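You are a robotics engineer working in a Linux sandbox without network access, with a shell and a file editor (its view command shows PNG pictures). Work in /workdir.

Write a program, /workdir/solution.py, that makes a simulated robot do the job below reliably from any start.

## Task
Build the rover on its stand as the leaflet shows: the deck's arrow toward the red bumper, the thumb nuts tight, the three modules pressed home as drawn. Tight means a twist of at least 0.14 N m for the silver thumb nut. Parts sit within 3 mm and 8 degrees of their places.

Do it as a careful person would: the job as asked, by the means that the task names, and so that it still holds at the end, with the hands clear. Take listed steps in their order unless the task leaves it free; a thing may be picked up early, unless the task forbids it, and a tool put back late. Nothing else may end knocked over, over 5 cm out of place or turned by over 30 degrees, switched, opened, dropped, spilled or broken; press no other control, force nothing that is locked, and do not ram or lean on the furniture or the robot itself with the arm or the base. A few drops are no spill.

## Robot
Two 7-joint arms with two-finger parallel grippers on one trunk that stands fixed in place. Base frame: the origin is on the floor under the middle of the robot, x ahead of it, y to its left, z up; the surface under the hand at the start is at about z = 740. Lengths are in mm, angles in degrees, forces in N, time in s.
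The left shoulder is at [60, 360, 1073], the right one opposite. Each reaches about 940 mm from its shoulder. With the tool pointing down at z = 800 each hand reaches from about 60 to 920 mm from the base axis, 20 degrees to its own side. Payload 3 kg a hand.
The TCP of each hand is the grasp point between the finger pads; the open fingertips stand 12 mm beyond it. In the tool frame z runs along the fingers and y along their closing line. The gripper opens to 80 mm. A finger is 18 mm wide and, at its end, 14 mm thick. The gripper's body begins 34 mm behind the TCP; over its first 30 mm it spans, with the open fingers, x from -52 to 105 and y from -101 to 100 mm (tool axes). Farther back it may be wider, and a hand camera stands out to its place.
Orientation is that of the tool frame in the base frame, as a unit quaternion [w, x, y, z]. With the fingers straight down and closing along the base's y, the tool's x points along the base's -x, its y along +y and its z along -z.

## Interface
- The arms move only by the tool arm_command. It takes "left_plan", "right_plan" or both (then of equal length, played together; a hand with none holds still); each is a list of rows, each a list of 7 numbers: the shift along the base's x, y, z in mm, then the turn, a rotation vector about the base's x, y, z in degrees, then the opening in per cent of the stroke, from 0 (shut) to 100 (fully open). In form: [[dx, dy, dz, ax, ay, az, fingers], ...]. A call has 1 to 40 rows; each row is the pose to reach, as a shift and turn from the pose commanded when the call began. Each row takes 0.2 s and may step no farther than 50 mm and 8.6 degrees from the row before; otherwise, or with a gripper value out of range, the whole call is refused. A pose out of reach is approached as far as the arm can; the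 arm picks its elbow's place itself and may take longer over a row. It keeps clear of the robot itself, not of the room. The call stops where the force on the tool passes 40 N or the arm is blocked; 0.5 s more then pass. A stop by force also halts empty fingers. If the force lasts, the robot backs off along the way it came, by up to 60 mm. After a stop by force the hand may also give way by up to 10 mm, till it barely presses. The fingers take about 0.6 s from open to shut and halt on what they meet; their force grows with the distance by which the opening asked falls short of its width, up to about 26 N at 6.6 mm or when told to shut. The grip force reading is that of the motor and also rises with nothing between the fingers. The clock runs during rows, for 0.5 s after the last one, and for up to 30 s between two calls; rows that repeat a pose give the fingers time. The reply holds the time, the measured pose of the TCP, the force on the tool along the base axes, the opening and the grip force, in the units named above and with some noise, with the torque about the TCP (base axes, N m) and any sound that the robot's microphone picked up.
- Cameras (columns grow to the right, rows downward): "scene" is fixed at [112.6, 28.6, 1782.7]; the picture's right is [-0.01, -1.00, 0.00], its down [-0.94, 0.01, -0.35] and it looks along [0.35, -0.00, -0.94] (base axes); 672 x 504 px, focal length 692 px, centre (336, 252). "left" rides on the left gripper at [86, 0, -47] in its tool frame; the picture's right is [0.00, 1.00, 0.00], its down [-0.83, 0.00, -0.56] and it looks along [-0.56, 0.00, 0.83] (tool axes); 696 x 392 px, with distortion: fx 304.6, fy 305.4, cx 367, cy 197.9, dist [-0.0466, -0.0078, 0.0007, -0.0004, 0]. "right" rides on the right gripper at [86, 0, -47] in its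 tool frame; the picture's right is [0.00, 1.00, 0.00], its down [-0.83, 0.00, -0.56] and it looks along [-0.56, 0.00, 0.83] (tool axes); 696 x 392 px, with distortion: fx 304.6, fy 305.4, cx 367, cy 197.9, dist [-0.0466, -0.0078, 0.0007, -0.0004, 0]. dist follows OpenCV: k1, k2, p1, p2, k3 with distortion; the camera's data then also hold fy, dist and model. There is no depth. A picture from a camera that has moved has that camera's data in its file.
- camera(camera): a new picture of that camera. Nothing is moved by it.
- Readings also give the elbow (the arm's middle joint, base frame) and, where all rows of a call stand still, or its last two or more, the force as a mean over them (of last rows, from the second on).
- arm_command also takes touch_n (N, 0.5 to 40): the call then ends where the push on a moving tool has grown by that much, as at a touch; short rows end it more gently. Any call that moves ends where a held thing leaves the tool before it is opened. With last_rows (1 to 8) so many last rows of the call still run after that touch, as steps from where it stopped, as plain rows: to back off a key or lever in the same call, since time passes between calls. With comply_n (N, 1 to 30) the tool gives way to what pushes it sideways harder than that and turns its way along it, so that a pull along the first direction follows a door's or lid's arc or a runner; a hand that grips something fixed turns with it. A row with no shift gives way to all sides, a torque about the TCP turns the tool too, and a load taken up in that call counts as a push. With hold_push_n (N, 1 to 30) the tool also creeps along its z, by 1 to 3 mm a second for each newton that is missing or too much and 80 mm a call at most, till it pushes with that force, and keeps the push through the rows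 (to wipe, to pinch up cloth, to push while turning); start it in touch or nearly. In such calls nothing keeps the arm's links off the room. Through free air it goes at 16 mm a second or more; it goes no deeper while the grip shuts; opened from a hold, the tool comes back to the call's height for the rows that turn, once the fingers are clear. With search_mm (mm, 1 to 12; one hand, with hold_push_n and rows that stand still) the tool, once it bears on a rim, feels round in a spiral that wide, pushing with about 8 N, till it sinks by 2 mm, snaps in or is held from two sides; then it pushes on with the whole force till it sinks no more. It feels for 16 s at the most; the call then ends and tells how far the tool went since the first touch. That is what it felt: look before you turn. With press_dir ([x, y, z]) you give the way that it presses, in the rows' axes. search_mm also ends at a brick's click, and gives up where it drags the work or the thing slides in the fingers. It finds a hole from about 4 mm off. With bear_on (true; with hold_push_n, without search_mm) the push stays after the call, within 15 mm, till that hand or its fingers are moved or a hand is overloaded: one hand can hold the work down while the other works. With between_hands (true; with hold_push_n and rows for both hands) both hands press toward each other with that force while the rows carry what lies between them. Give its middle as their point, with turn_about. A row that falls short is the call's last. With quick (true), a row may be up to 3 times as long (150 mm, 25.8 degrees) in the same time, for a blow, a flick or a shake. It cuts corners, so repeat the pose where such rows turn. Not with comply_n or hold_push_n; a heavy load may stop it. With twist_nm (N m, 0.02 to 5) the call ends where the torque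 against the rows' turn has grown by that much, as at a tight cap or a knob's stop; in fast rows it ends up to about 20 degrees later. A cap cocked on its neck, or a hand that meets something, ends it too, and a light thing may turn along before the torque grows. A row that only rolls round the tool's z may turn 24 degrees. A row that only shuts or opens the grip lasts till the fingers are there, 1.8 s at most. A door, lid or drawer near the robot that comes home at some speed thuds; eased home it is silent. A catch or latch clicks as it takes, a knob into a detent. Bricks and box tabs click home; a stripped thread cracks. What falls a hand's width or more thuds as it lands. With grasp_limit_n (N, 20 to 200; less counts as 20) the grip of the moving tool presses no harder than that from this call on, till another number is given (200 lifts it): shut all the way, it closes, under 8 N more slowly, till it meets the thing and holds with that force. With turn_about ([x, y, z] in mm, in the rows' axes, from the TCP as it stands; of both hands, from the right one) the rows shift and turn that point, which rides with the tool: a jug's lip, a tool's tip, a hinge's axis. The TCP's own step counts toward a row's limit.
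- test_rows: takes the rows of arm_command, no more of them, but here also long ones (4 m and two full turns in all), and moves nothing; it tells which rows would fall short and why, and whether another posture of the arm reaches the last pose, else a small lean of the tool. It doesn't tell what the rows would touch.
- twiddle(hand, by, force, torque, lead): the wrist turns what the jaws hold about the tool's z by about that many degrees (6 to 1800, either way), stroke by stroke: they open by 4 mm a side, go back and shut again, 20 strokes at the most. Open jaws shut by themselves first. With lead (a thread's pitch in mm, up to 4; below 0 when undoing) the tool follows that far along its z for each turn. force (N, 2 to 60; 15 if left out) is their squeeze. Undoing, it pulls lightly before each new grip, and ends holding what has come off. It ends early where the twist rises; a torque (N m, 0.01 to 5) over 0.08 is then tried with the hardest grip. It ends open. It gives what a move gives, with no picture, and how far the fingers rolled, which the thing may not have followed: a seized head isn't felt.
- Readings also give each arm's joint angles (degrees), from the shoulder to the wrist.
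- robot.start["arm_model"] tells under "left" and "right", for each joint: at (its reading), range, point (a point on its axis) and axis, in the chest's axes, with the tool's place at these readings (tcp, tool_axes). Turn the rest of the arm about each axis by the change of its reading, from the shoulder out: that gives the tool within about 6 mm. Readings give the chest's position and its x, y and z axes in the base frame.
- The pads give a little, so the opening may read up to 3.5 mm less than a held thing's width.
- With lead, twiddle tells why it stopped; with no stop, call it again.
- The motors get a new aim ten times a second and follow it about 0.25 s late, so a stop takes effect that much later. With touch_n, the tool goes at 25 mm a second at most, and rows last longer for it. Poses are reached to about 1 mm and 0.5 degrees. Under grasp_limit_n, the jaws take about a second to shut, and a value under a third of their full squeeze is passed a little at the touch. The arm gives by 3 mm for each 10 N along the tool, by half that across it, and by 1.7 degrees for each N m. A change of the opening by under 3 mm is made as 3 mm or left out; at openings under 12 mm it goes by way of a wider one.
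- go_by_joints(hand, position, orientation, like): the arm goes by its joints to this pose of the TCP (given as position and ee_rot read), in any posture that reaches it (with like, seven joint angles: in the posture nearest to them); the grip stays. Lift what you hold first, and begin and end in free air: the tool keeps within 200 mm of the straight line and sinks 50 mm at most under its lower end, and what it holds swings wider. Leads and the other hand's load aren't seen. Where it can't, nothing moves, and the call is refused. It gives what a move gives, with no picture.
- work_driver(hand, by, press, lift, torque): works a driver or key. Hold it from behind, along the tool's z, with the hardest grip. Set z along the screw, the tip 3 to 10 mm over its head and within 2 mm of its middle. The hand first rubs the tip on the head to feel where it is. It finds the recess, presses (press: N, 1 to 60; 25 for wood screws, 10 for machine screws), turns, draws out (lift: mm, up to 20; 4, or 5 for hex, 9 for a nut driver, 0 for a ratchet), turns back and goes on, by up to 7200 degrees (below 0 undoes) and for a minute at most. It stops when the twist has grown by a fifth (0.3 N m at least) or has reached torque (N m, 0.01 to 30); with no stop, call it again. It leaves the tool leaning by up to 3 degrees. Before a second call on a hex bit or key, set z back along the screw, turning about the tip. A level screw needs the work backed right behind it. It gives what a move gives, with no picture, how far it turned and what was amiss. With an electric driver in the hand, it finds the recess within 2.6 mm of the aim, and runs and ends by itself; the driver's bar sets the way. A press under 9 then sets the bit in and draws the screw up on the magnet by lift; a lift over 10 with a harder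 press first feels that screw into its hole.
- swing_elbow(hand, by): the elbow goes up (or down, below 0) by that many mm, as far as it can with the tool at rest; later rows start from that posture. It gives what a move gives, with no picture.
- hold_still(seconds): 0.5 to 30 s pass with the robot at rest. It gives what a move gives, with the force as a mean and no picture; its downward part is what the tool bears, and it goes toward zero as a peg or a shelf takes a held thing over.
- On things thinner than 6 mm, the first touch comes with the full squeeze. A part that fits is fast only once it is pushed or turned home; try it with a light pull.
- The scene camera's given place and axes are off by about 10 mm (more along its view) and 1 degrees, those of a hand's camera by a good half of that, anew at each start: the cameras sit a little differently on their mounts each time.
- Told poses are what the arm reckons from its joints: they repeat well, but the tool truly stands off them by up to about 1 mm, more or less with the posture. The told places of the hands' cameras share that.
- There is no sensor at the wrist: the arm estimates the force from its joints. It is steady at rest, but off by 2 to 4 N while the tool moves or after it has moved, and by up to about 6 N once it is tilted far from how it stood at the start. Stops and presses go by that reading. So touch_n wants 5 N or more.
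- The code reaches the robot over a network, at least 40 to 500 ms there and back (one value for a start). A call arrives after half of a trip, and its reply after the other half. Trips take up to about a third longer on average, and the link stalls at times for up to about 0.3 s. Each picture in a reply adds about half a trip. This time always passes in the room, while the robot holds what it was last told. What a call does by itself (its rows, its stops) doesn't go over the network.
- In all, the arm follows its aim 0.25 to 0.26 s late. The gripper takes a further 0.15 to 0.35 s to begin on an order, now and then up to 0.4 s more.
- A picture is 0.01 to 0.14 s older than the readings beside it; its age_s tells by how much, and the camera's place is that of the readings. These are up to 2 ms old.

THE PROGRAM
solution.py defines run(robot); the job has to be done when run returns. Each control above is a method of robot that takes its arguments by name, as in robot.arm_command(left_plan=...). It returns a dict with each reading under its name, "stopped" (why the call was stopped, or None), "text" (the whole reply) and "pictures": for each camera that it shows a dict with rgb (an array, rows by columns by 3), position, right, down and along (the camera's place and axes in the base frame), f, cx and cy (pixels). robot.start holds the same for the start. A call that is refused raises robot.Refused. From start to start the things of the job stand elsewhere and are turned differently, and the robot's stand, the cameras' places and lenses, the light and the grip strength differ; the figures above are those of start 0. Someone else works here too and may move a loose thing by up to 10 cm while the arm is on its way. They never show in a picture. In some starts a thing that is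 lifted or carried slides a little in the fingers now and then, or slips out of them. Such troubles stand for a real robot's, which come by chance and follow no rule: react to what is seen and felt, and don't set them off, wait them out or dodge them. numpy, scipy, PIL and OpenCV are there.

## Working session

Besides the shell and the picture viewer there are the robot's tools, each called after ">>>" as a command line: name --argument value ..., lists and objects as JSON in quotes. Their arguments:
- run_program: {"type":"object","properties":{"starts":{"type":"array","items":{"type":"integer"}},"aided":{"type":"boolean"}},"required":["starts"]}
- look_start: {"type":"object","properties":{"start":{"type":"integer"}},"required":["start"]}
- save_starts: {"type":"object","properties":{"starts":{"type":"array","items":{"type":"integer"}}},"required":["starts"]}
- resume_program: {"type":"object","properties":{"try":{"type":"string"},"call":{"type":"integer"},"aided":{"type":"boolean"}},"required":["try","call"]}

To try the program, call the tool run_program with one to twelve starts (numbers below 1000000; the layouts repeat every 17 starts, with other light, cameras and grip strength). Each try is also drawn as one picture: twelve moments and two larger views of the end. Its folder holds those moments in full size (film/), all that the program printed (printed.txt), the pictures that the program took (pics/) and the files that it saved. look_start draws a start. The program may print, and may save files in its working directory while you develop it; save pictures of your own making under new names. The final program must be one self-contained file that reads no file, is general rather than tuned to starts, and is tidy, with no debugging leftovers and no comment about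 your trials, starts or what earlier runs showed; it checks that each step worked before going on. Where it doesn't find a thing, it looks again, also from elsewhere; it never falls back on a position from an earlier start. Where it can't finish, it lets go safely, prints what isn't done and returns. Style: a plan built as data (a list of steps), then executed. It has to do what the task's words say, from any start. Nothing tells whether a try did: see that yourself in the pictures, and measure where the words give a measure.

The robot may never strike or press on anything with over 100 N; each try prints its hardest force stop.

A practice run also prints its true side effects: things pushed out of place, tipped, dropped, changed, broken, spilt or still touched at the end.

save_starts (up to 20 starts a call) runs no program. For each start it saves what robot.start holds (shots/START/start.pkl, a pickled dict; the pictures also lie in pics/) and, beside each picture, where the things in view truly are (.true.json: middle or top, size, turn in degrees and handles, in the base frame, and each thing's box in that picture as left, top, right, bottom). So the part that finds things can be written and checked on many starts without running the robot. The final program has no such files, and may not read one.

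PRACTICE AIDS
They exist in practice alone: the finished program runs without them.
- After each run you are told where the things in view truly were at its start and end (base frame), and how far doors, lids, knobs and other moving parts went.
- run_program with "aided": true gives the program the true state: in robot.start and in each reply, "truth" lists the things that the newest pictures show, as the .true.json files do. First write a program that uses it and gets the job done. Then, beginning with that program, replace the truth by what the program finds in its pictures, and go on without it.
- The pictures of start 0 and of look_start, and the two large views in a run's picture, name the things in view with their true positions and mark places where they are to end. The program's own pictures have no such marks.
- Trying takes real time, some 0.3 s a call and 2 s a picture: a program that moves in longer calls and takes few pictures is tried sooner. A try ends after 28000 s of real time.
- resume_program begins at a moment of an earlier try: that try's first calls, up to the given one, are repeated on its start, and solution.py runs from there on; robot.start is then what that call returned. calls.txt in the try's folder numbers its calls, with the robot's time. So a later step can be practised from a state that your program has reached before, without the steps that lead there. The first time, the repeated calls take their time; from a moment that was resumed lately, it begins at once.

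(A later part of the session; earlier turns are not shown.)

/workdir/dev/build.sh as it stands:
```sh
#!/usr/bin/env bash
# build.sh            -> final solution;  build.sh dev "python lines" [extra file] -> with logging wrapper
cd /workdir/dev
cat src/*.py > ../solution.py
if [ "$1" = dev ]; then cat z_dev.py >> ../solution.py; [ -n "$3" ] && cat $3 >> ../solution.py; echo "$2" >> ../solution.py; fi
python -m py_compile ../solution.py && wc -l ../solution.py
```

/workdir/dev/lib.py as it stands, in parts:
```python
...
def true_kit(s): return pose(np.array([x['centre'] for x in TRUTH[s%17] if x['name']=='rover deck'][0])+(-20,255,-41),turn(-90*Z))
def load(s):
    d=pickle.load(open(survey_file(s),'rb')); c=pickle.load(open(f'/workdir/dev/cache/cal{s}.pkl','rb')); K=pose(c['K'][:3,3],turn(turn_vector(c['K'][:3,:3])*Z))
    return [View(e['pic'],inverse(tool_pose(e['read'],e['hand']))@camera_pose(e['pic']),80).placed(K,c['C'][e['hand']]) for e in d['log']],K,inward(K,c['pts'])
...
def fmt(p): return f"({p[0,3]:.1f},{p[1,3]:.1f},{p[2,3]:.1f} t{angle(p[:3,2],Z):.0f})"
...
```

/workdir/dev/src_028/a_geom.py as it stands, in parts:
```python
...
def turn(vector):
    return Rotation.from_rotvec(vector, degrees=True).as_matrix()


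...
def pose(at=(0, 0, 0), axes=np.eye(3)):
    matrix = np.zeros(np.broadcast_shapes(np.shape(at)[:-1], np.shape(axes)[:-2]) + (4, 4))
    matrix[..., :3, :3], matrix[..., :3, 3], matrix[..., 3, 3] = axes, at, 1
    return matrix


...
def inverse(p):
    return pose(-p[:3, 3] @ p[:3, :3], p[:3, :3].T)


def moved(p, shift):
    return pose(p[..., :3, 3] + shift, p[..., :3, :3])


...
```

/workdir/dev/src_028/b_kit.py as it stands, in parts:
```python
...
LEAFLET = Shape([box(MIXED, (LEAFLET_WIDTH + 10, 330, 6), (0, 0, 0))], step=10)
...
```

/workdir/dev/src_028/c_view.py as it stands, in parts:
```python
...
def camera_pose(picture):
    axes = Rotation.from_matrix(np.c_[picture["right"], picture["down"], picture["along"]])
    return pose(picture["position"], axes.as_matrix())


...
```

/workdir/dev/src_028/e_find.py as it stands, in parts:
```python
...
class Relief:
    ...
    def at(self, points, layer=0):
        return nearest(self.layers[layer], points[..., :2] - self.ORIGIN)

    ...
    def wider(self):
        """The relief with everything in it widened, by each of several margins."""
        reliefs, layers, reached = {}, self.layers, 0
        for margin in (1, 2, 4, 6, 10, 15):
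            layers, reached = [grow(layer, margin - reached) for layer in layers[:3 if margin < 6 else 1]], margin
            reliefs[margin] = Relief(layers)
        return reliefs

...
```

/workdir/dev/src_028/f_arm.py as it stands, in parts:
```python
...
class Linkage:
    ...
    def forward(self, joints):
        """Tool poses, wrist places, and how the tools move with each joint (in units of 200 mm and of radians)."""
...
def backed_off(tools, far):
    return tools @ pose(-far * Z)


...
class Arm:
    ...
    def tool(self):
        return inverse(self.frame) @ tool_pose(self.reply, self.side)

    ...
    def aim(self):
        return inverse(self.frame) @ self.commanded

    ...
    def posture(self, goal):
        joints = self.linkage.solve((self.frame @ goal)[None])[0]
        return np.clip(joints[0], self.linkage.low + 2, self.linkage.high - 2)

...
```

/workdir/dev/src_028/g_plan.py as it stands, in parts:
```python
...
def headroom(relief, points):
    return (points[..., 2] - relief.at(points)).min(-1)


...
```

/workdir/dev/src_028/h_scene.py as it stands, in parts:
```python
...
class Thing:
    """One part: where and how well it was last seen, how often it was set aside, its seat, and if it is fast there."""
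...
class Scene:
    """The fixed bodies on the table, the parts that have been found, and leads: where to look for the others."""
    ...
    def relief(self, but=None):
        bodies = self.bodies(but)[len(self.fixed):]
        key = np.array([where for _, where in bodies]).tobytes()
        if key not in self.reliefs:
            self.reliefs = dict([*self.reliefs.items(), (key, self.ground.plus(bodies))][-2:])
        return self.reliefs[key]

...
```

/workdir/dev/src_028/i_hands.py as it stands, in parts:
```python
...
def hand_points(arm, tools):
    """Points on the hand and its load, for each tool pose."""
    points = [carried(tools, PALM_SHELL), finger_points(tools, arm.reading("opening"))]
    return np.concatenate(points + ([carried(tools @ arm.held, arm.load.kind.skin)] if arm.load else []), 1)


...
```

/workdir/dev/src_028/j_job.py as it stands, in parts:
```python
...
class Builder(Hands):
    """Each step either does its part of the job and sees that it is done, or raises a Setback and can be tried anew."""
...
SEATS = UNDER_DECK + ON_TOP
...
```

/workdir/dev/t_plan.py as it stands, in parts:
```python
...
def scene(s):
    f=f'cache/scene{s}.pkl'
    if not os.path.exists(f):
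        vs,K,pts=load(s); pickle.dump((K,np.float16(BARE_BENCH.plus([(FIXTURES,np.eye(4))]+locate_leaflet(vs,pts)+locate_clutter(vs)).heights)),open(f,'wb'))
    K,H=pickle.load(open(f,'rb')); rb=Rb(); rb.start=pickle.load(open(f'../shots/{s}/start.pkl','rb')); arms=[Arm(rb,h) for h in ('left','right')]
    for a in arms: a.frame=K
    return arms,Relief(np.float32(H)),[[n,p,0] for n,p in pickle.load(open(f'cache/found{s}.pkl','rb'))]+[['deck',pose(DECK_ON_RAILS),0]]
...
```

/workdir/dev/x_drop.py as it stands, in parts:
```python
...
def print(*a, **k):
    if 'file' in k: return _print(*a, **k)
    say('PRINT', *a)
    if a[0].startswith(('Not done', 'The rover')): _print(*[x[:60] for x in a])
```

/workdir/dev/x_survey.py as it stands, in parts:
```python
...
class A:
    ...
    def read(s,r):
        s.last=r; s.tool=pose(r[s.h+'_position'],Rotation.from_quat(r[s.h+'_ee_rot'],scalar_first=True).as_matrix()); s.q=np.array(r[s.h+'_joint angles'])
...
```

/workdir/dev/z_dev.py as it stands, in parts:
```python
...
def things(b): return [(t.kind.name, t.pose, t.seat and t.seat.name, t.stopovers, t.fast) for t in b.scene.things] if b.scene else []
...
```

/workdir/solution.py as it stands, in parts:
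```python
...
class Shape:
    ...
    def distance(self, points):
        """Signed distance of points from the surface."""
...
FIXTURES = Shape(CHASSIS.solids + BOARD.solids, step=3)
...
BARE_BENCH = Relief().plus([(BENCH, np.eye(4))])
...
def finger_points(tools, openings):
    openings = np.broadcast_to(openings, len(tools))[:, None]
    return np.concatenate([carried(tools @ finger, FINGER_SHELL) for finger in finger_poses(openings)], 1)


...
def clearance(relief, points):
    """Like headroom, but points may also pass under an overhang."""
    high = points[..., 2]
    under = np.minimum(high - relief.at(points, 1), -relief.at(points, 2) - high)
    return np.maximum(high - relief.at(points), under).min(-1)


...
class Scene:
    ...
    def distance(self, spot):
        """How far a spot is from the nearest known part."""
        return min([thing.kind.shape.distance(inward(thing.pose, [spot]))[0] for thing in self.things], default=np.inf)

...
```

View /workdir/v/a.jpg

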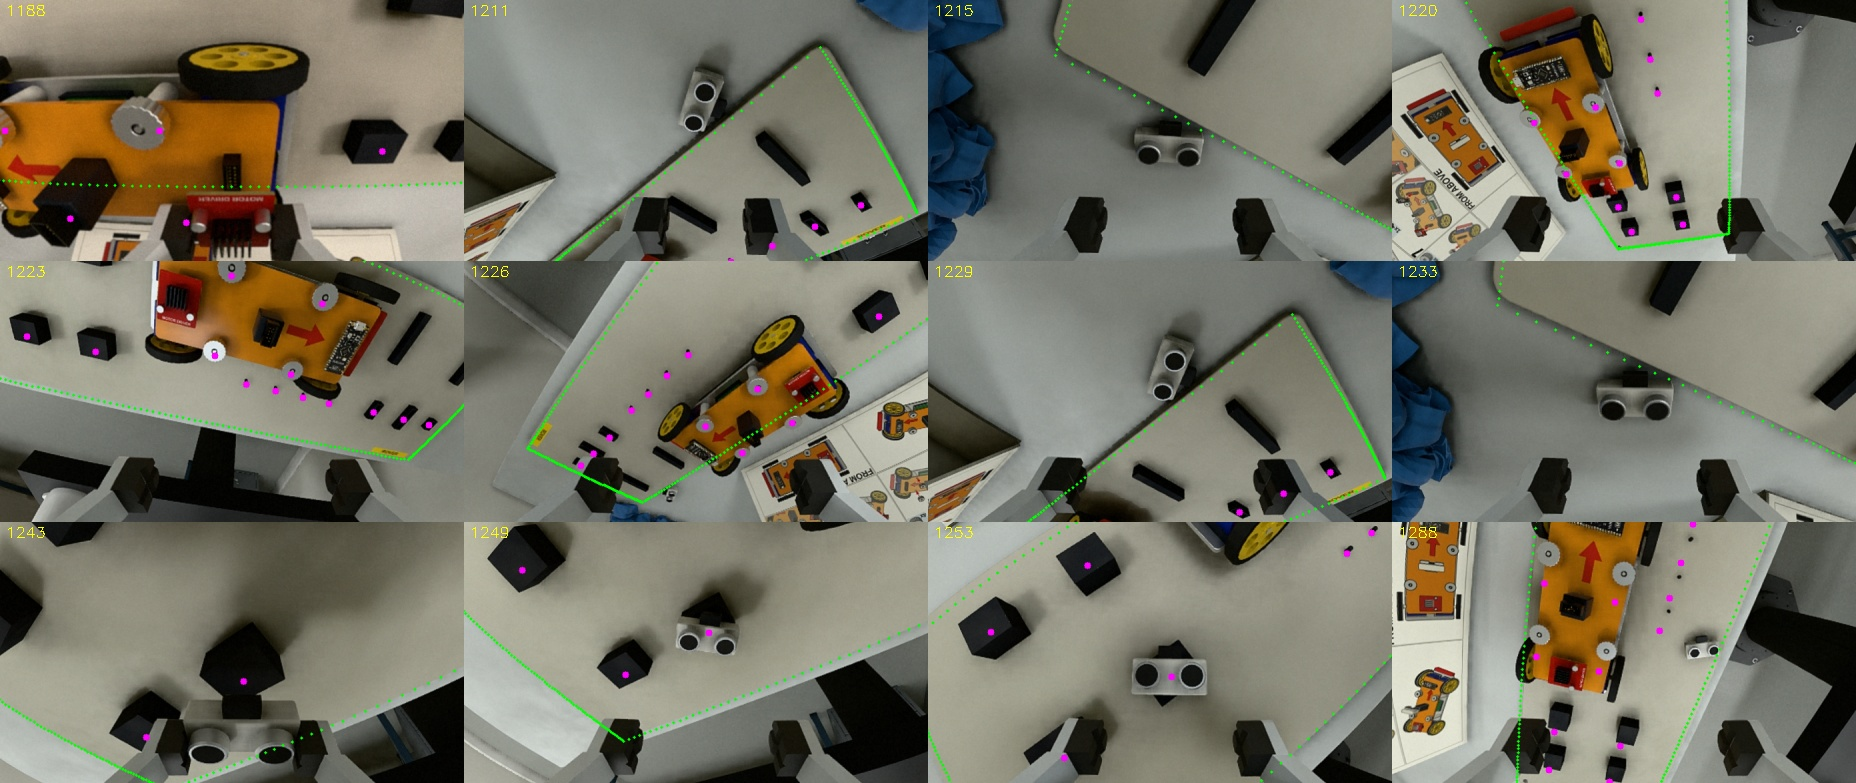

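```bash
cd /workdir/dev; cat src/f_arm.py; grep -n "PALM\b\|^FINGER\b" -A3 src/b_kit.py; sed -n 1184,1196p ../runs/028_start343/calls.txt; cat lib.py
```

```text
# ---------------------------------------------------------------- the arms

class Linkage:
    """The kinematics of one arm, for many postures at once."""

    def __init__(self, start, side):
        model, chest = start["arm_model"][side], pose(start["chest position"], np.transpose(start["chest axes"]))
        self.zero, self.points = np.array(model["at"]), outward(chest, model["point"])
        self.axes = unit(model["axis"]) @ chest[:3, :3].T
        self.tool = tool_pose(start, side)
        self.low, self.high = np.array(model["range"], float).T
        self.low[3], self.low[5], self.high[3] = 27, -26, 176

    def forward(self, joints):
        """Tool poses, wrist places, and how the tools move with each joint (in units of 200 mm and of radians)."""
        axes, at, spins, pivots = np.eye(3)[None], np.zeros((len(joints), 3)), [], []
        for axis, point, change in zip(self.axes, self.points, np.radians(joints - self.zero).T[..., None, None]):
            pivots.append(at + axes @ point)
            cross = np.cross(np.eye(3), axis)
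            axes = axes @ (np.eye(3) + np.sin(change) * cross + (1 - np.cos(change)) * (cross @ cross))
            spins.append(axes @ axis)
            at = pivots[-1] - axes @ point
        tools, spins = pose(at, axes) @ self.tool, np.stack(spins, 1)
        sweeps = np.cross(spins, tools[:, None, :3, 3] - np.stack(pivots, 1)) / 200
        return tools, pivots[5], np.concatenate([sweeps, spins], 2)

    def solve(self, tools):
        """Elbow-up postures for tool poses, their wrist places, and their strain: from 0, infinite out of reach."""
        wrists = tools[:, :3, 3] - 200 * tools[:, :3, 2] - self.points[0]
        bearing = np.degrees(np.arctan2(wrists[:, 1], wrists[:, 0]))
        yaw = np.degrees(np.arctan2(-tools[:, 1, 0] - tools[:, 0, 1], tools[:, 1, 1] - tools[:, 0, 0]))
        way = np.sign(self.axes[0, 2])
        joints = np.tile([0.0, 15, 0, 120, 0, 45, 0], (len(tools), 1))
        joints[:, 0], joints[:, 6] = way * bearing, way * (bearing - yaw)
        ease = np.array([1, 1, 0.05, 1, 1, 1, 1])[:, None]
        for _ in range(10):
            reached, wrists, rates = self.forward(joints)
            miss = difference(reached, tools) / np.repeat([200, np.degrees(1)], 3)
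            push = np.linalg.solve(rates.swapaxes(1, 2) @ (ease * rates) + 1e-3 * np.eye(6), miss[..., None])
            change = np.degrees(ease * rates @ push)[..., 0]
            joints += change * np.minimum(1, 25 / (abs(change).max(1, keepdims=True) + 1e-9))
        middle = (self.low[6] + self.high[6]) / 2
        joints[:, 6] = (joints[:, 6] - middle + 180) % 360 + middle - 180
        room = np.minimum(joints - self.low, self.high - joints).min(1)
        strain = ramp(room, 25, 6) ** 2 + ramp(abs(joints[:, 4]), 45, 130) + ramp(abs(joints[:, 2]), 10, 30)
        fine = (room > 6) & (length(miss) < 0.01) & (abs(joints[:, 4]) < 130) & (abs(joints[:, 2]) < 30)
        return joints, wrists, np.where(fine, strain, np.inf)


def tool_pose(readings, side):
    w, x, y, z = readings[side + "_ee_rot"]
    return pose(readings[side + "_position"], Rotation.from_quat([x, y, z, w]).as_matrix())


def tool_axes(yaw, lean=0):
    """Fingers down; the camera looks toward yaw, and more steeply as lean grows."""
    return turn(yaw * Z) @ turn((180 + lean) * Y)


def backed_off(tools, far):
    return tools @ pose(-far * Z)


class Setback(Exception):
    """Something didn't go as planned and has to be tried anew, after a look round the spot if one is given."""

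    def __init__(self, message, spot=None):
        super().__init__(message)
        self.spot = spot


class Arm:
    """One arm with its hand, its camera and what it holds. Its poses are in the frame that it has been given."""

    def __init__(self, robot, side):
        self.robot, self.side, self.outside = robot, side, 1 if side == "left" else -1
        self.linkage = Linkage(robot.start, side)
        self.reply, self.commanded, self.jaws = robot.start, tool_pose(robot.start, side), STROKE
        self.mount = inverse(self.commanded) @ camera_pose(robot.start["pictures"][side])
        self.frame, self.correction = np.eye(4), np.eye(4)
        self.load, self.held, self.barred, self.snapped = None, np.eye(4), [], False

    def reading(self, name):
        return np.array(self.reply[f"{self.side}_{name}"], float)

    @property
    def tool(self):
        return inverse(self.frame) @ tool_pose(self.reply, self.side)

    @property
    def aim(self):
        return inverse(self.frame) @ self.commanded

    def strain(self, tools):
        """How awkward these tool poses are for this arm; infinite where it can't take them."""
        _, wrists, strain = self.linkage.solve(self.frame @ tools)
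        ends = np.array([wrists, (self.frame @ tools)[:, :3, 3]])
        crossing = np.max(-self.outside * ends[..., 1], 0)
        other_arm = length(ends[..., :2] - self.linkage.points[0, :2] * (1, -1)).min(0)
        folded = length(wrists - self.linkage.points[1])
        along, _, high = inward(self.frame, wrists).T
        fine = (crossing < 280) & (high > 165) & (along < WALL - 95) & (other_arm > 235) & (wrists[:, 0] > 120)
        strain = strain + ramp(crossing, 0, 280) ** 2 + ramp(high, 215, 165) + ramp(other_arm, 300, 235)
        strain += ramp(folded, 280, 220) + ramp(wrists[:, 0], 200, 120)
        for mm, degrees in (apart(refused, tools) for refused in self.barred):
            strain += 6 * ramp(mm, 160, 80) * ramp(degrees, 60, 15)
        return np.where(fine, strain, np.inf)

    def play(self, poses, jaws=None, **guards):
        """Takes the tool through poses, with one opening or one for each; tells whether it went all the way."""
        openings = np.broadcast_to(np.clip(self.jaws if jaws is None else jaws, 0, STROKE), len(poses))
        for first in range(0, len(poses), 40):
            part = self.frame @ np.array(poses[first:first + 40])
            rows = np.c_[difference(self.commanded, part), 100 * openings[first:first + 40] / STROKE]
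            self.reply = self.robot.arm_command(**{f"{self.side}_plan": rows.tolist()}, **guards)
            self.commanded, self.jaws = part[-1], rows[-1, 6] * STROKE / 100
            self.snapped |= self.heard("snap")
            short = "out of reach" in self.reply["text"]
            if short:
                self.barred.append(poses[-1])
            if short or self.reply["stopped"]:
                self.commanded = tool_pose(self.reply, self.side)
                return False
        return True

    def slide(self, goal, step=35, **guards):
        """Goes straight to a pose, so many mm a row, and slower at the end."""
        six = difference(self.aim, goal)
        count = int(np.ceil(max(length(six[:3]) / step, length(six[3:]) / 7, 1)))
        shares = np.r_[np.arange(1, count), count - 0.3, count] / count
        return self.play(stepped(self.aim, shares[:, None] * six), **guards)

    def set_jaws(self, opening):
        if abs(opening - self.jaws) > 1:
            self.play([self.aim] * 2, opening)
        return self.reading("opening")

    def grip(self, limit=200):
        self.play([self.aim] * 2, 0, grasp_limit_n=limit)
        return self.reading("opening")

    def heard(self, sound):
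        return any(line.startswith("heard") and sound in line for line in self.reply["text"].splitlines())

    def posture(self, goal):
        joints = self.linkage.solve((self.frame @ goal)[None])[0]
        return np.clip(joints[0], self.linkage.low + 2, self.linkage.high - 2)

    def swing(self, goal, like=None):
        """Goes to a pose by the joints, and ends with the elbow up; tells whether the robot found a way."""
        target, like = self.frame @ goal, self.posture(goal) if like is None else like
        x, y, z, w = Rotation.from_matrix(target[:3, :3]).as_quat().tolist()
        try:
            self.reply = self.robot.go_by_joints(hand=self.side, position=target[:3, 3].tolist(),
                                                 orientation=[w, x, y, z], like=like.tolist())
        except self.robot.Refused:
            return False
        self.commanded = target
        if self.reply["stopped"] or max(apart(self.tool, goal)) > 4:
            self.commanded = tool_pose(self.reply, self.side)
            raise self.stoppage()
        return True

    def stoppage(self):
        why = f" ({self.reply['stopped']})" if self.reply["stopped"] else ""
        return Setback(f"the {self.side} hand didn't get all the way{why}")

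    def cross(self, goal):
        """Swings to a pose, in short hops where the robot finds no long way; a pose that it won't take is barred."""
        if self.swing(goal):
            return True
        postures = np.linspace(self.reading("joint angles"), self.posture(goal), 6)[1:-1]
        for number, (hop, posture) in enumerate(zip(inverse(self.frame) @ self.linkage.forward(postures)[0], postures)):
            if (self.swing(hop, posture) or number < 2 and self.slide(hop, 20)) and self.swing(goal):
                return True
        self.barred.append(goal)
        return False

    def settle(self, goal, within=0.3, **guards):
        """Creeps to a pose till the tool is measured there; the aim then differs by what the joints stick."""
        free = self.slide(goal, 6, **guards)
        for _ in range(4):
            miss = difference(self.tool, goal)
            if not free or length(self.reading("wrist_force")) > 9 or not within < length(miss[:3] * (1, 1, 0.5)) < 3:
                break
            free = self.play([stepped(self.aim, 0.7 * miss)])
        return free and apart(self.tool, goal)[0] < 2

    def sink(self, lowest, lag=2.6):
        """Lowers the tool to a height, or till it lags behind its aim, as it does by 3 mm for each 10 N."""
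        free = self.tool[2, 3] - self.aim[2, 3]
        while self.tool[2, 3] > lowest and self.tool[2, 3] - self.aim[2, 3] < free + lag:
            if not self.slide(moved(self.aim, -np.clip(self.tool[2, 3] - lowest, 1, lag + 0.4) * Z), 3):
                break

    def eyes(self, tools):
        return (tools @ self.mount @ self.correction)[..., :3, 3]

    def viewpoint(self, spot, far, axes):
        """The tool pose, with these axes, from which the camera looks at a spot."""
        camera = self.mount @ self.correction
        return pose(spot - axes @ outward(camera, (0, -0.1 * far, far)), axes)

    def pause(self, seconds):
        self.reply = self.robot.hold_still(seconds=seconds)

    def look(self):
        self.pause(0.5)
        picture = self.robot.camera(camera=self.side)["pictures"][self.side]
        return View(picture, self.mount, self.reading("opening")).placed(self.frame, self.correction)
54:FINGER = Shape([box(DARK, (wide, thick, front - back), (0, thick / 2, (front + back) / 2)) for wide, thick, back, front
55-                in ((18, 14, -5.5, FINGERTIP), (20, 18, -12, -5.5), (21, 22, -18, -12), (21, 26, -34, -18))])
56:PALM = Shape([box(WHITE, (40, 202, 30), (0, 0, -49)), box(WHITE, (62, 204, 42), (0, 0, -85)),
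57-              box(WHITE, (26, 30, 38), (-40, 0, -63)), box(DARK, (37, 44, 34), (88.5, 0, -66)),
58-              box(DARK, (56, 30, 30), (54, 0, -83)), rod(WHITE, 120, 130, (0, 0, -171))])
59-
1184 2123.0 s arm_command
1185 2124.2 s hold_still
1186 2124.5 s camera
1187 2126.8 s arm_command
1188 2128.5 s arm_command
1189 2130.6 s arm_command
1190 2132.6 s arm_command
1191 2134.5 s arm_command
1192 2138.0 s go_by_joints
1193 2139.4 s arm_command
1194 2140.7 s hold_still
1195 2140.9 s camera
1196 2142.8 s arm_command
import glob,pickle,time,sys,os
os.environ['OMP_NUM_THREADS']=os.environ['OPENBLAS_NUM_THREADS']='1'
for _f in sorted(glob.glob('/workdir/dev/src/*.py')): exec(compile(open(_f).read(),_f,'exec'))
np.set_printoptions(precision=2,suppress=True,linewidth=170)
def survey_file(s): return glob.glob(f'/workdir/runs/00[78]_start{s or 17}/survey.pkl')[0]
def save(name,ims,cols,sc=1):
    ims=[cv2.resize(np.clip(i,0,255).astype(np.uint8),None,fx=sc,fy=sc,interpolation=cv2.INTER_CUBIC if sc>1 else cv2.INTER_AREA) for i in ims]
    ims=[i if i.ndim==3 else np.dstack([i]*3) for i in ims]
    h=max(i.shape[0] for i in ims); w=max(i.shape[1] for i in ims)
    W=np.zeros((h*((len(ims)+cols-1)//cols),w*cols,3),np.uint8)
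    for k,i in enumerate(ims): W[h*(k//cols):h*(k//cols)+i.shape[0],w*(k%cols):w*(k%cols)+i.shape[1]]=i
    cv2.imwrite('/workdir/v/'+name+'.jpg',W[...,::-1],[1,92])
TRUTH=pickle.load(open('/workdir/dev/truth.pkl','rb'))
NAMES={'wheel drive':'wheel drive','rover battery':'battery','motor driver':'motor driver','rover controller':'controller','range sensor':'range sensor','silver thumb nut':'thumb nut','deck spacer':'spacer','rover deck':'deck'}
def true_kit(s): return pose(np.array([x['centre'] for x in TRUTH[s%17] if x['name']=='rover deck'][0])+(-20,255,-41),turn(-90*Z))
def load(s):
    d=pickle.load(open(survey_file(s),'rb')); c=pickle.load(open(f'/workdir/dev/cache/cal{s}.pkl','rb')); K=pose(c['K'][:3,3],turn(turn_vector(c['K'][:3,:3])*Z))
    return [View(e['pic'],inverse(tool_pose(e['read'],e['hand']))@camera_pose(e['pic']),80).placed(K,c['C'][e['hand']]) for e in d['log']],K,inward(K,c['pts'])
def crop(v,spot,half,bodies=(),size=360,others=()):
    """aimed crop with outlines of bodies"""
    spot=np.array(spot,float); far=length(spot-v.eye); ax=v.pose[:3,:3]@turn_onto(Z,inward(v.pose,spot)); f=size/2*far/half
    st=(np.arange(size)-(size-1)/2)/f; rays=np.dstack([*np.meshgrid(st,st),np.ones((size,size))])@ax.T
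    im=np.clip(sample(v.balanced,v.project(v.eye+far*rays),cv2.INTER_CUBIC),0,255); im=(255*(im/255)**.8).astype(np.uint8)
    for sh,P in bodies:
        k=outline(sh,P,v.eye,[b for b in list(bodies)+list(others) if b[1] is not P])[0]; c=(outward(P,sh.edges[0][k])-v.eye)@ax
        for q in c[:,:2]/c[:,2:]*f+(size-1)/2:
            if abs(q).max()<5000: cv2.circle(im,tuple(np.rint(q*8).astype(int).tolist()),6,(255,0,255),-1,cv2.LINE_AA,3)
    return im
def load4():
    K=true_kit(0); out=[]
    for h,H in (('l','left'),('r','right')):
        x=pickle.load(open(f'/workdir/dev/cal_{h}.pkl','rb'))['x']
        for f in sorted(glob.glob(f'/workdir/runs/004_start0/{h}[0-9]*.pkl')):
            d=pickle.load(open(f,'rb')); r=[v for k,v in d.items() if isinstance(v,dict) and H+'_position' in v][0]
            out.append(View(d['pic'],inverse(tool_pose(r,H))@camera_pose(d['pic']),80).placed(K,nudge(x)))
    return out,K
def rundir(r): return glob.glob(f'/workdir/runs/*{r.split("/")[0]}_start{r.split("/")[1]}')[0]
def getview(r,n):
    d=pickle.load(open(f'{rundir(r)}/views/{n}.pkl','rb')); v=View.__new__(View); v.__dict__.update(d['view']); v.rgb=cv2.imdecode(d['png'],1); v.d=d
    v.things=[(t[0],v.tool@d['held'] if d['load'] is not None and k==d['load'] else t[1]) for k,t in enumerate(d['things'])]
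    return v
def viewnums(r): return sorted(int(os.path.basename(f)[:-4]) for f in glob.glob(rundir(r)+'/views/*.pkl'))
class Refused(Exception): pass
class FakeRobot:
    start={}; Refused=Refused
def restore(r,n):
    d=pickle.load(open(f'{rundir(r)}/ck{n}.pkl','rb')); b=Builder.__new__(Builder); b.arms=[]
    for x in d['arms']:
        a=Arm.__new__(Arm); a.linkage=Linkage.__new__(Linkage); a.linkage.__dict__.update(x.pop('link')); a.barred=[]; a.__dict__.update(x,load=None); b.arms.append(a)
    b.working=next((a for a in b.arms if a.side==d['working']),None)
    b.scene=Scene([(Shape([Solid(*x) for x in s],st),p) for s,st,p in d['fixed']])
    for n,p,seat,so,*fast in d['things']:
        t=Thing(KINDS[n],p); t.fast=any(fast); t.stopovers=so; t.seat=next((s for s in SEATS if s.name==seat),None); b.scene.things.append(t)
    return b
def fmt(p): return f"({p[0,3]:.1f},{p[1,3]:.1f},{p[2,3]:.1f} t{angle(p[:3,2],Z):.0f})"
def ftr(tr): return tr and f"{tr.arm.side} c{tr.cost:.1f} w{tr.width:.0f} op{tr.pick.opening:.0f}/{tr.put.opening:.0f} {angle(tr.pick.tool[:3,2],-Z):.0f}/{angle(tr.put.tool[:3,2],-Z):.0f} -> {fmt(tr.put.tool@tr.held)}"
```

```bash
cd /workdir/dev; cat > t_343.py <<'E'
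from lib import *
import json
st=pickle.load(open('/workdir/shots/3/start.pkl','rb'))
class R: start=st; Refused=Refused
b=Builder(R); K=true_kit(3)
for a in b.arms: a.frame=K
a=b.arms[1]
def toolof(n):
    j=json.load(open(f'/workdir/runs/028_start343/pics/{n}_right.json')); return inverse(K)@camera_pose(j)@inverse(a.mount)
ready,goal=toolof(1253),toolof(1262); tool=backed_off(ready,-50); aim=moved(tool,23*Z)
print(fmt(tool),tool[:3,2],tool[:3,0],fmt(goal),goal[:3,2],goal[:3,0])
b.scene=Scene([(LEAFLET, pose((0, 230, 139), turn(60 * X)))])
for s in SEATS[:-1]: t=Thing(s.kind,s.pose); t.seat=s; b.scene.things.append(t)
son=Thing(SEATS[-1].kind,moved(SEATS[-1].pose,19*Z)); a.load=son; a.held=inverse(goal)@son.pose
a.reply=dict(st); a.reply['right_opening']=45; q0=a.posture(aim); print(q0,a.posture(goal))
rel=b.scene.relief(); shares=np.linspace(0,1,30)[:,None]
for rise in range(0,260,12):
    level=min(aim[2,3],goal[2,3])+rise
    first,last=(moved(e,max(level-e[2,3],0)*Z) for e in (aim,goal))
    q=a.posture(first); way=inverse(K)@a.linkage.forward(q+shares*(a.posture(last)-q))[0]
    h=headroom(rel.wider[15],hand_points(a,way))
    if h.min()>24: break
print('level',level,'descent',last[2,3]-goal[2,3])
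for w,hh,p in list(zip(way,h,hand_points(a,way)))[::3]: print(fmt(w),round(hh),p[(p[:,2]-rel.wider[15].at(p)).argmin()])
E
python t_343.py
```

```text
(-191.1,-94.1,41.7 t135) [ 0.43  0.56 -0.71] [0.43 0.56 0.71] (5.1,0.7,138.9 t135) [-0.71 -0.   -0.71] [ 0.71  0.   -0.71]
[ 59.52  68.43  -1.98  53.58 -45.97  71.11 -63.2 ] [  24.91   37.72    2.76   98.71   66.07   41.68 -114.4 ]
level 160.66872021857932 descent 21.81062565710394
(-191.1,-94.1,160.7 t135) 115 [-160.59 -114.24  145.44]
(-168.9,-93.9,139.0 t146) 92 [-196.47  -71.52  121.56]
(-150.8,-95.0,125.0 t157) 77 [-179.03  -74.04  106.67]
(-136.1,-94.8,118.0 t168) 70 [-165.18  -74.58  100.22]
(-123.3,-91.4,117.2 t174) 74 [-77.06 -15.61 164.06]
(-110.3,-83.5,121.4 t169) 29 [-117.5   -62.43  105.68]
(-95.2,-70.8,128.9 t161) 26 [-96.34 -66.42 108.24]
(-75.9,-53.8,138.2 t153) 27 [ 16.75  11.03 135.36]
(-51.1,-33.8,147.8 t145) 42 [-60.68   1.18 131.91]
(-19.7,-12.8,156.3 t139) 37 [-19.35  -1.37 145.46]
```

```bash
cd /workdir/dev; cat >> t_343.py <<'E'
G=K@goal; x,y,z,w=Rotation.from_matrix(G[:3,:3]).as_quat()
open('/workdir/solution.py','w').write(f'''import numpy as np
def show(robot,tag):
    out=[]
    for cam in ("scene","right"):
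        r=robot.camera(camera=cam)
        out+=[(cam,t["name"],t.get("centre")) for t in r.get("truth",[]) if t["name"] in ("rover deck","motor driver")]
    print(tag,out)
def rd(r): print(r.get("stopped"),r["right_position"],r["right_joint angles"],r["right_wrist_force"],r["right_elbow"],[l for l in r.get("text","").splitlines() if ":" not in l[:28] or l.startswith("heard")][:4])
def run(robot):
    rd(robot.start); show(robot,"before")
    p={G[:3,3].round(2).tolist()}; low=p[2]; p[2]=robot.start["right_position"][2]
    r=robot.go_by_joints(hand="right",position=p,orientation={[float(w),float(x),float(y),float(z)]},like={a.posture(last).round(1).tolist()})
    rd(r); show(robot,"swung")
    rd(robot.arm_command(right_plan=[[0,0,(low-p[2])*s,0,0,0,0] for s in (.5,.85,1)])); show(robot,"down")
''')
E
python t_343.py >/dev/null; cat ../solution.py | tail -7
```

```text
def rd(r): print(r.get("stopped"),r["right_position"],r["right_joint angles"],r["right_wrist_force"],r["right_elbow"],[l for l in r.get("text","").splitlines() if ":" not in l[:28] or l.startswith("heard")][:4])
def run(robot):
    rd(robot.start); show(robot,"before")
    p=[658.68, 26.95, 878.86]; low=p[2]; p[2]=robot.start["right_position"][2]
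    r=robot.go_by_joints(hand="right",position=p,orientation=[-0.2690942782212704, 0.654224892599026, -0.6530231653262374, -0.27044186968675543],like=[25.0, 35.4, 2.5, 99.4, 64.6, 42.6, -112.3])
    rd(r); show(robot,"swung")
    rd(robot.arm_command(right_plan=[[0,0,(low-p[2])*s,0,0,0,0] for s in (.5,.85,1)])); show(robot,"down")
```

>>> resume_program --try "028_start343" --call 1191 --aided true

```text
start 343: the program ran to its end; ended at 2142 s after 8 calls; force stops 0; side effects: rover sensor is still touched; picture: runs/029_start343/film.png
truly, at the start (base frame, mm): wheel drive middle [555.0, 222.0, 781.0], turned -91.0 degrees; wheel drive middle [536.0, 398.0, 768.0], turned -26.0 degrees; wheel drive middle [617.0, 204.0, 773.0], turned 145.0 degrees; wheel drive middle [650.0, 357.0, 768.0], turned -161.0 degrees; rover battery middle [749.0, 265.0, 757.0], turned 57.0 degrees; deck spacer middle [468.0, 168.0, 760.0], turned -83.0 degrees; deck spacer middle [531.0, -244.0, 760.0], turned 66.0 degrees; deck spacer middle [546.0, -298.0, 760.0], turned 132.0 degrees; deck spacer middle [756.0, -20.0, 746.0], turned -84.0 degrees; rover deck middle [678.0, -223.0, 781.0], turned -90.0 degrees; silver thumb nut middle [594.0, 5.0, 754.0], turned -16.0 degrees; silver thumb nut middle [555.0, -2.0, 754.0], turned -9.0 degrees; silver thumb nut middle [451.0, -309.0, 750.0], turned -88.0 degrees; silver thumb nut middle [465.0, 92.0, 754.0], turned 42.0 degrees; motor driver middle [740.0, -85.0, 758.0], turned 109.0 degrees; rover controller middle [536.0, -413.0, 746.0], turned 118.0 degrees
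truly, at the end (base frame, mm): wheel drive middle [686.0, 100.0, 793.0], turned 91.0 degrees; wheel drive middle [619.0, 100.0, 793.0], turned -89.0 degrees; wheel drive middle [620.0, -68.0, 793.0], turned -90.0 degrees; wheel drive middle [688.0, -67.0, 793.0], turned 91.0 degrees; rover battery middle [653.0, 17.0, 791.0], turned -89.0 degrees; deck spacer middle [689.0, -24.0, 794.0], turned 7.0 degrees; deck spacer middle [617.0, 56.0, 794.0], turned 86.0 degrees; deck spacer middle [617.0, -24.0, 794.0], turned 127.0 degrees; rover deck middle [654.0, 16.0, 827.0], turned -90.0 degrees; silver thumb nut middle [617.0, 56.0, 815.0], turned 43.0 degrees; silver thumb nut middle [690.0, -23.0, 815.0], turned -171.0 degrees; silver thumb nut middle [618.0, -24.0, 815.0], turned -31.0 degrees; silver thumb nut middle [689.0, 57.0, 815.0], turned -112.0 degrees; motor driver middle [654.0, 94.0, 821.0], turned -90.0 degrees; rover controller middle [654.0, -64.0, 817.0], turned -90.0 degrees; range sensor middle [658.0, 31.0, 874.0], turned -91.0 degrees
None [565.0, 221.7, 898.4] [60.1, 58.4, -2.4, 58.4, -44.5, 75.0, -67.1] [-0.8, -7.9, -23.2] [219.0, -91.0, 1169.0] ["right joints allow a turn about the tool's z of: [200.0, -140.0]"]
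before [('scene', 'rover deck', [669.0, 25.0, 897.0]), ('scene', 'motor driver', [669.0, 104.0, 903.0]), ('right', 'rover deck', [669.0, 25.0, 897.0]), ('right', 'motor driver', [669.0, 104.0, 903.0])]
None [658.9, 26.7, 898.0] [22.2, 35.9, 5.8, 99.3, 62.5, 41.3, -111.7] [-2.9, -1.9, -1.2] [289.9, -257.2, 1280.9] []
swung [('scene', 'rover deck', [654.0, 16.0, 827.0]), ('scene', 'motor driver', [654.0, 94.0, 821.0]), ('right', 'rover deck', [654.0, 16.0, 827.0]), ('right', 'motor driver', [654.0, 94.0, 821.0])]
None [658.8, 27.3, 878.6] [21.9, 38.0, 6.5, 98.7, 63.5, 40.3, -113.4] [-3.3, -2.2, -1.9] [297.0, -255.0, 1272.0] ["right joints allow a turn about the tool's z of: [230.0, -160.0]"]
down [('scene', 'rover deck', [654.0, 16.0, 827.0]), ('scene', 'motor driver', [654.0, 94.0, 821.0]), ('right', 'rover deck', [654.0, 16.0, 827.0]), ('right', 'motor driver', [654.0, 94.0, 821.0])]
```

```bash
cd /workdir/dev; bash build.sh; cat z_dev.py; grep -n -A14 "TAKE" ../runs/026_start205/log.txt | sed -n 1,34p | cut -c1-200; cat >> t_343.py <<'E'
E
python - <<'E'
import re
s=open('/workdir/dev/t_343.py').read().split('b.scene=')[0]
exec(s)
for w in (50,47,45,43,41): print(w, clearance(BARE_BENCH,finger_points(tool[None],w)), FIXTURES.distance(finger_points(tool[None],w)[0].reshape(2,-1,3)[0]).min(), FIXTURES.distance(finger_points(tool[None],w)[0].reshape(2,-1,3)[1]).min())
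E
```

```text
2341 ../solution.py


# ================================================================ development wrapper
import pickle, time, os, sys, traceback, glob
np.set_printoptions(precision=1, suppress=True, linewidth=200)
cv2.setNumThreads(1)
_OUT = open('log.txt', 'w'); _T0 = time.time(); _TR = []; _N = [0]; _TS = [0]
def say(*a): print(f'#{_N[0]}', *a, file=_OUT, flush=True)
def fmt(p): return f"({p[0,3]:.1f},{p[1,3]:.1f},{p[2,3]:.1f} t{angle(p[:3,2],Z):.0f})"
def six(a, b): return ' '.join(f'{v:.1f}' for v in difference(a, b))
class Spy:
    def __init__(s, r): s.r = r; s.start = r.start; s.Refused = r.Refused
    def __getattr__(s, name):
        def call(**k):
            t = time.time()
            try: r = getattr(s.r, name)(**k)
            except s.Refused as e: say('REFUSED', name, e); raise
            if r.get('truth'): _TR.append((_N[0] + 1, r['truth'])); pickle.dump(_TR, open('truth.pkl', 'wb'))
            _N[0] += 1; _TS[0] = r.get('time_s', _TS[0])
            h = k.get('hand') or ('left' if 'left_plan' in k else 'right' if 'right_plan' in k else None)
            extra = [l[:170] for l in r['text'].split('\n') if not l.startswith(('left_', 'right_', 'chest', 'time_s', 'stops so far', 'left joints allow', 'right joints allow'))]
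            if h: say('  .', name[:3], h[0], len(k.get(h + '_plan', [])), r[h + '_position'], 'F', r[h + '_wrist_force'], 'M', r[h + '_wrist_torque'], 'op', r[h + '_opening'], r[h + '_finger_force'], f"q{np.array(r[h + '_joint angles']).astype(int).tolist()} {time.time() - t:.1f}s")
            if h and extra: say('  NOTE', extra)
            return r
        return call
def wrap(owner, name, after=None, before=None):
    f = owner[name] if isinstance(owner, dict) else getattr(owner, name)
    def g(*a, **k):
        m = before(*a, **k) if before else None
        r = f(*a, **k)
        if after: after(r, m, *a, **k)
        return r
    g.__name__ = name
    owner.__setitem__(name, g) if isinstance(owner, dict) else setattr(owner, name, g)
_B = [None]; os.makedirs('views', exist_ok=True)
def things(b): return [(t.kind.name, t.pose, t.seat and t.seat.name, t.stopovers, t.fast) for t in b.scene.things] if b.scene else []
def _look(v, m, arm):
    d = {k: x for k, x in v.__dict__.items() if k != 'rgb'}
    pickle.dump(dict(view=d, png=cv2.imencode('.png', v.rgb)[1], side=arm.side, things=things(_B[0]), load=arm.load and _B[0].scene.things.index(arm.load), held=arm.held, frame=arm.frame, correction=arm.correction), open(f'views/{_N[0]}.pkl', 'wb')); say('  look')
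wrap(Arm, 'look', _look)
wrap(Hands, 'take', before=lambda s, t, tr: say('TAKE', t.kind.name, fmt(t.pose), f"{tr.arm.side} c{tr.cost:.1f} w{tr.width:.0f} op{tr.pick.opening:.0f}/{tr.put.opening:.0f} {angle(tr.pick.tool[:3,2],-Z):.0f}/{angle(tr.put.tool[:3,2],-Z):.0f} ->", fmt(tr.put.tool @ tr.held)))
wrap(Hands, 'refind', lambda r, m, s, t, v: say(' refind', six(m, t.pose)), lambda s, t, v: t.pose)
wrap(Hands, 'study_load', lambda r, m, s, a: say(' held', six(m, a.held)), lambda s, a: a.held)
wrap(Builder, 'follow_board', lambda r, m, s, *a: m is not s.arms[0].frame and say('REANCHOR', six(np.eye(4), inverse(m) @ s.arms[0].frame)), lambda s, *a: s.arms[0].frame)
wrap(Builder, 'locate_seat', lambda r, m, s, seat, *a: say(' seat', six(seat.pose, r)))
wrap(Hands, 'drag', lambda r, m, s, t: say('DRAG', t.kind.name, r, fmt(m), fmt(t.pose)), lambda s, t: t.pose)
wrap(Arm, 'sink', lambda r, m, a, low, *x: say(f' sink {a.load and a.load.kind.name} above {a.tool[2,3] - low:.1f}', fmt(a.tool @ a.held), 'F', a.reading('wrist_force')))
wrap(Builder, 'push', lambda r, m, s, a, low, *x: say(f' push snap {a.snapped} above {a.tool[2,3] - low - 3:.1f}', 'F', a.reading('wrist_force')))
wrap(Builder, 'stroke', lambda r, m, s, a, t, a0, a1, *x: say(f' stroke {a1 - a0} twist {r[1]:.2f}', fmt(r[0])))
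wrap(Arm, 'settle', lambda r, m, a, g, *x, **k: say('  settle', r, _N[0] - m, six(g, a.tool)), lambda *a, **k: _N[0])
wrap(globals(), 'confirm', lambda r, m, k, w, *a, **kw: say('  confirm', k.name, r and f'{r.score:.2f}/{r.share:.2f} {six(w, r.pose)}'))
wrap(globals(), 'identify', lambda r, m, spot, *a: say('  identify', spot, r and f'{r.kind.name} {r.score:.2f}/{r.share:.2f} {fmt(r.pose)}'))
wrap(globals(), 'fit', lambda r, m, sh, st, *a, **k: sys._getframe(2).f_code.co_name not in ('search', 'confirm') and say('  fit', sys._getframe(2).f_code.co_name, f'{r[1]:.2f}', six(st, r[0])))
_print = print
def print(*a, **k):
    if 'file' not in k: say('PRINT', *a)
    _print(*a, **k)
def checkpoint(b, n):
    arms = [{k: x for k, x in a.__dict__.items() if k not in ('robot', 'linkage', 'reply', 'load')} | dict(link=a.linkage.__dict__) for a in b.arms]
    extra = {k: v for k, v in b.__dict__.items() if k not in ('arms', 'scene', 'working')}
    pickle.dump(dict(step=n, arms=arms, extra=extra, working=b.working and b.working.side, things=things(b), fixed=[([tuple(x) for x in s.solids], s.step, p) for s, p in b.scene.fixed[2:]]), open(f'ck{_N[0]}.pkl', 'wb'))
def restore(robot, f):
    d = pickle.load(open(f, 'rb')); b = Builder.__new__(Builder); b.arms = []; b.__dict__.update(d['extra'])
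    for x in d['arms']:
        a = Arm.__new__(Arm); a.linkage = Linkage.__new__(Linkage); a.linkage.__dict__.update(x.pop('link')); a.__dict__.update(x, robot=robot, reply=robot.start, load=None, snapped=False); b.arms.append(a)
    b.working = next((a for a in b.arms if a.side == d['working']), None)
    b.scene = Scene([(Shape([Solid(*x) for x in s], st), p) for s, st, p in d['fixed']])
    for n, p, seat, so, *fast in d['things']:
        t = Thing(KINDS[n], p); t.fast = any(fast); t.stopovers = so; t.seat = next((s for s in SEATS if s.name == seat), None); b.scene.things.append(t)
    return b, d['step']
RESUME, UNTIL, ONLY = None, 99, None
_attempt, _run, _Builder_init = attempt, run, Builder.__init__
def attempt(b, step, *a, **k):
    _B[0] = b; n = [s.name for s in PLAN].index(step.name) if step.name in [s.name for s in PLAN] else -1
    if n == UNTIL: checkpoint(b, n)
    if n >= UNTIL: return True
    say('STEP', n, step.name, f'sim {_TS[0]:.0f} real {time.time() - _T0:.0f} cpu {time.process_time():.0f}')
    if b.scene and n >= 0: checkpoint(b, n)
    return _attempt(b, step, *a, **k)
def run(robot):
    robot = Spy(robot)
    try:
        if RESUME:
            b, n = restore(robot, RESUME); _B[0] = b; _N[0] = int(RESUME.split('ck')[-1][:-4])
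            if callable(ONLY): ONLY(b)
            else:
                for step in [PLAN[k] for k in ONLY] if ONLY else PLAN[n:]:
                    if not attempt(b, step) and step.needed: break
                b.withdraw()
        else: _run(robot)
    except Exception: say('CRASH', traceback.format_exc()); raise
    import resource
    say('END', f'sim {_TS[0]:.0f} real {time.time() - _T0:.0f} cpu {time.process_time():.0f} mem {resource.getrusage(0).ru_maxrss >> 10}')
84:#77 TAKE wheel drive (-190.1,-95.0,40.7 t1) left c1.3 w40 op54/54 15/15 -> (-84.0,26.0,52.7 t0)
85-#78   . go_ l 0 [372.1, 276.4, 869.8] F [0.3, -0.8, 2.0] M [0.12, -0.03, 0.14] op 80.0 0.1 q[18, -6, -5, 159, 4, 42, -170] 12.3s
86-#80   look
87-#81   . arm l 2 [372.3, 276.4, 869.7] F [0.1, -0.8, 2.1] M [0.11, -0.06, 0.14] op 53.9 0.0 q[18, -6, -5, 159, 4, 42, -170] 0.9s
88-#82   . go_ l 0 [385.9, 271.3, 842.4] F [2.1, -0.1, 0.0] M [0.15, 0.2, 0.11] op 53.9 0.1 q[12, 0, 2, 157, 4, 37, 10] 4.2s
89-#84   look
90-#84   confirm wheel drive 0.36/0.42 0.6 0.3 -0.1 -1.1 -1.3 -0.1
91-#84   identify [-190.1 -103.    40.8] None
92-#84 PRINT place the rear left wheel drive: the wheel drive isn't where it was
93-#86   . arm l 2 [385.9, 271.3, 842.3] F [2.2, -0.1, 0.1] M [0.16, 0.2, 0.12] op 80.0 0.1 q[12, 0, 2, 157, 4, 37, 10] 0.9s
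94-#87   . go_ l 0 [390.5, 77.2, 965.3] F [1.9, 1.6, -0.1] M [0.05, 0.07, 0.13] op 80.0 0.1 q[35, -4, 2, 139, 10, 57, 31] 1.3s
95-#89   look
96-#90   . go_ l 0 [421.7, 107.2, 960.1] F [1.3, 0.3, 0.2] M [0.02, 0.06, 0.17] op 80.0 0.1 q[34, -8, 0, 146, 0, 42, -115] 3.1s
97-#92   look
98-#93   . go_ l 0 [436.6, 8.2, 941.6] F [1.4, -0.5, 0.2] M [0.11, 0.16, 0.28] op 80.0 0.1 q[42, 12, 2, 120, -5, 62, -192] 1.6s
--
115:#110 TAKE wheel drive (-293.0,79.5,24.3 t26) left c1.7 w10 op24/24 26/0 -> (-84.0,26.0,52.7 t0)
116-#111   . go_ l 0 [532.7, 376.9, 857.8] F [-0.5, -0.2, 0.4] M [0.13, -0.04, 0.23] op 80.0 0.1 q[-2, 10, 0, 142, 0, 27, -91] 3.6s
117-#113   look
118-#114   . arm l 2 [532.8, 376.6, 857.9] F [-0.4, -0.5, 0.5] M [0.17, 0.0, 0.24] op 24.2 0.1 q[-2, 10, 0, 142, 0, 27, -91] 3.1s
119-#115   . go_ l 0 [536.5, 366.6, 848.0] F [3.0, 0.5, -0.9] M [-0.02, 0.28, 0.21] op 24.2 0.1 q[7, 13, -3, 138, -44, 37, 38] 2.5s
120-#117   look
121-#117   confirm wheel drive 1.46/0.78 0.2 0.2 0.6 -2.7 -0.1 1.0
122-#117   confirm wheel drive 1.42/0.76 -0.1 -0.2 -0.2 -0.0 -0.0 -1.5
123-#117  refind 0.1 0.2 0.6 0.5 -0.0 -0.5
124-#118   . arm l 6 [537.6, 380.0, 821.2] F [2.4, 0.2, 0.3] M [-0.1, 0.26, 0.19] op 24.2 0.0 q[7, 18, -5, 137, -48, 33, 41] 1.3s
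125-#118   settle True 1 -0.2 0.5 -0.5 -0.2 0.1 -0.0
126-#119   . arm l 5 [537.8, 388.5, 803.4] F [2.7, -0.7, 0.6] M [0.07, 0.33, 0.41] op 24.2 0.0 q[6, 20, -6, 137, -51, 31, 42] 1.1s
127-#119   settle True 1 0.1 0.0 -0.3 -0.2 0.1 -0.0
128-#120   . arm l 2 [537.8, 388.4, 803.6] F [2.8, -0.5, 1.0] M [0.1, 0.34, 0.42] op 9.6 32.5 q[6, 20, -6, 137, -51, 31, 42] 2.1s
129-#121   . arm l 6 [537.2, 388.2, 826.4] F [3.1, 0.4, -1.6] M [0.06, 0.42, 0.31] op 9.6 33.1 q[6, 17, -5, 138, -48, 33, 39] 2.9s
--
162:#136 TAKE wheel drive (-307.5,-59.8,23.7 t26) left c2.9 w10 op24/24 34/23 -> (84.0,26.0,52.7 t0)
163-#137   . go_ l 0 [403.7, 391.0, 857.9] F [-0.3, 0.1, -0.9] M [0.07, -0.08, 0.24] op 24.5 0.0 q[-5, -6, 0, 166, 0, 20, 100] 4.1s
(-191.1,-94.1,41.7 t135) [ 0.43  0.56 -0.71] [0.43 0.56 0.71] (5.1,0.7,138.9 t135) [-0.71 -0.   -0.71] [ 0.71  0.   -0.71]
50 [18.44] 2.0796755315824655 1.7537937809378772
47 [18.44] 1.00620888888219 0.4675702232717711
45 [18.44] 0.3629748449994352 -0.3287459738645495
43 [18.44] -0.4333413521369138 -1.1250621710008986
41 [18.44] -1.2296575492732345 -1.9213783681372192
```

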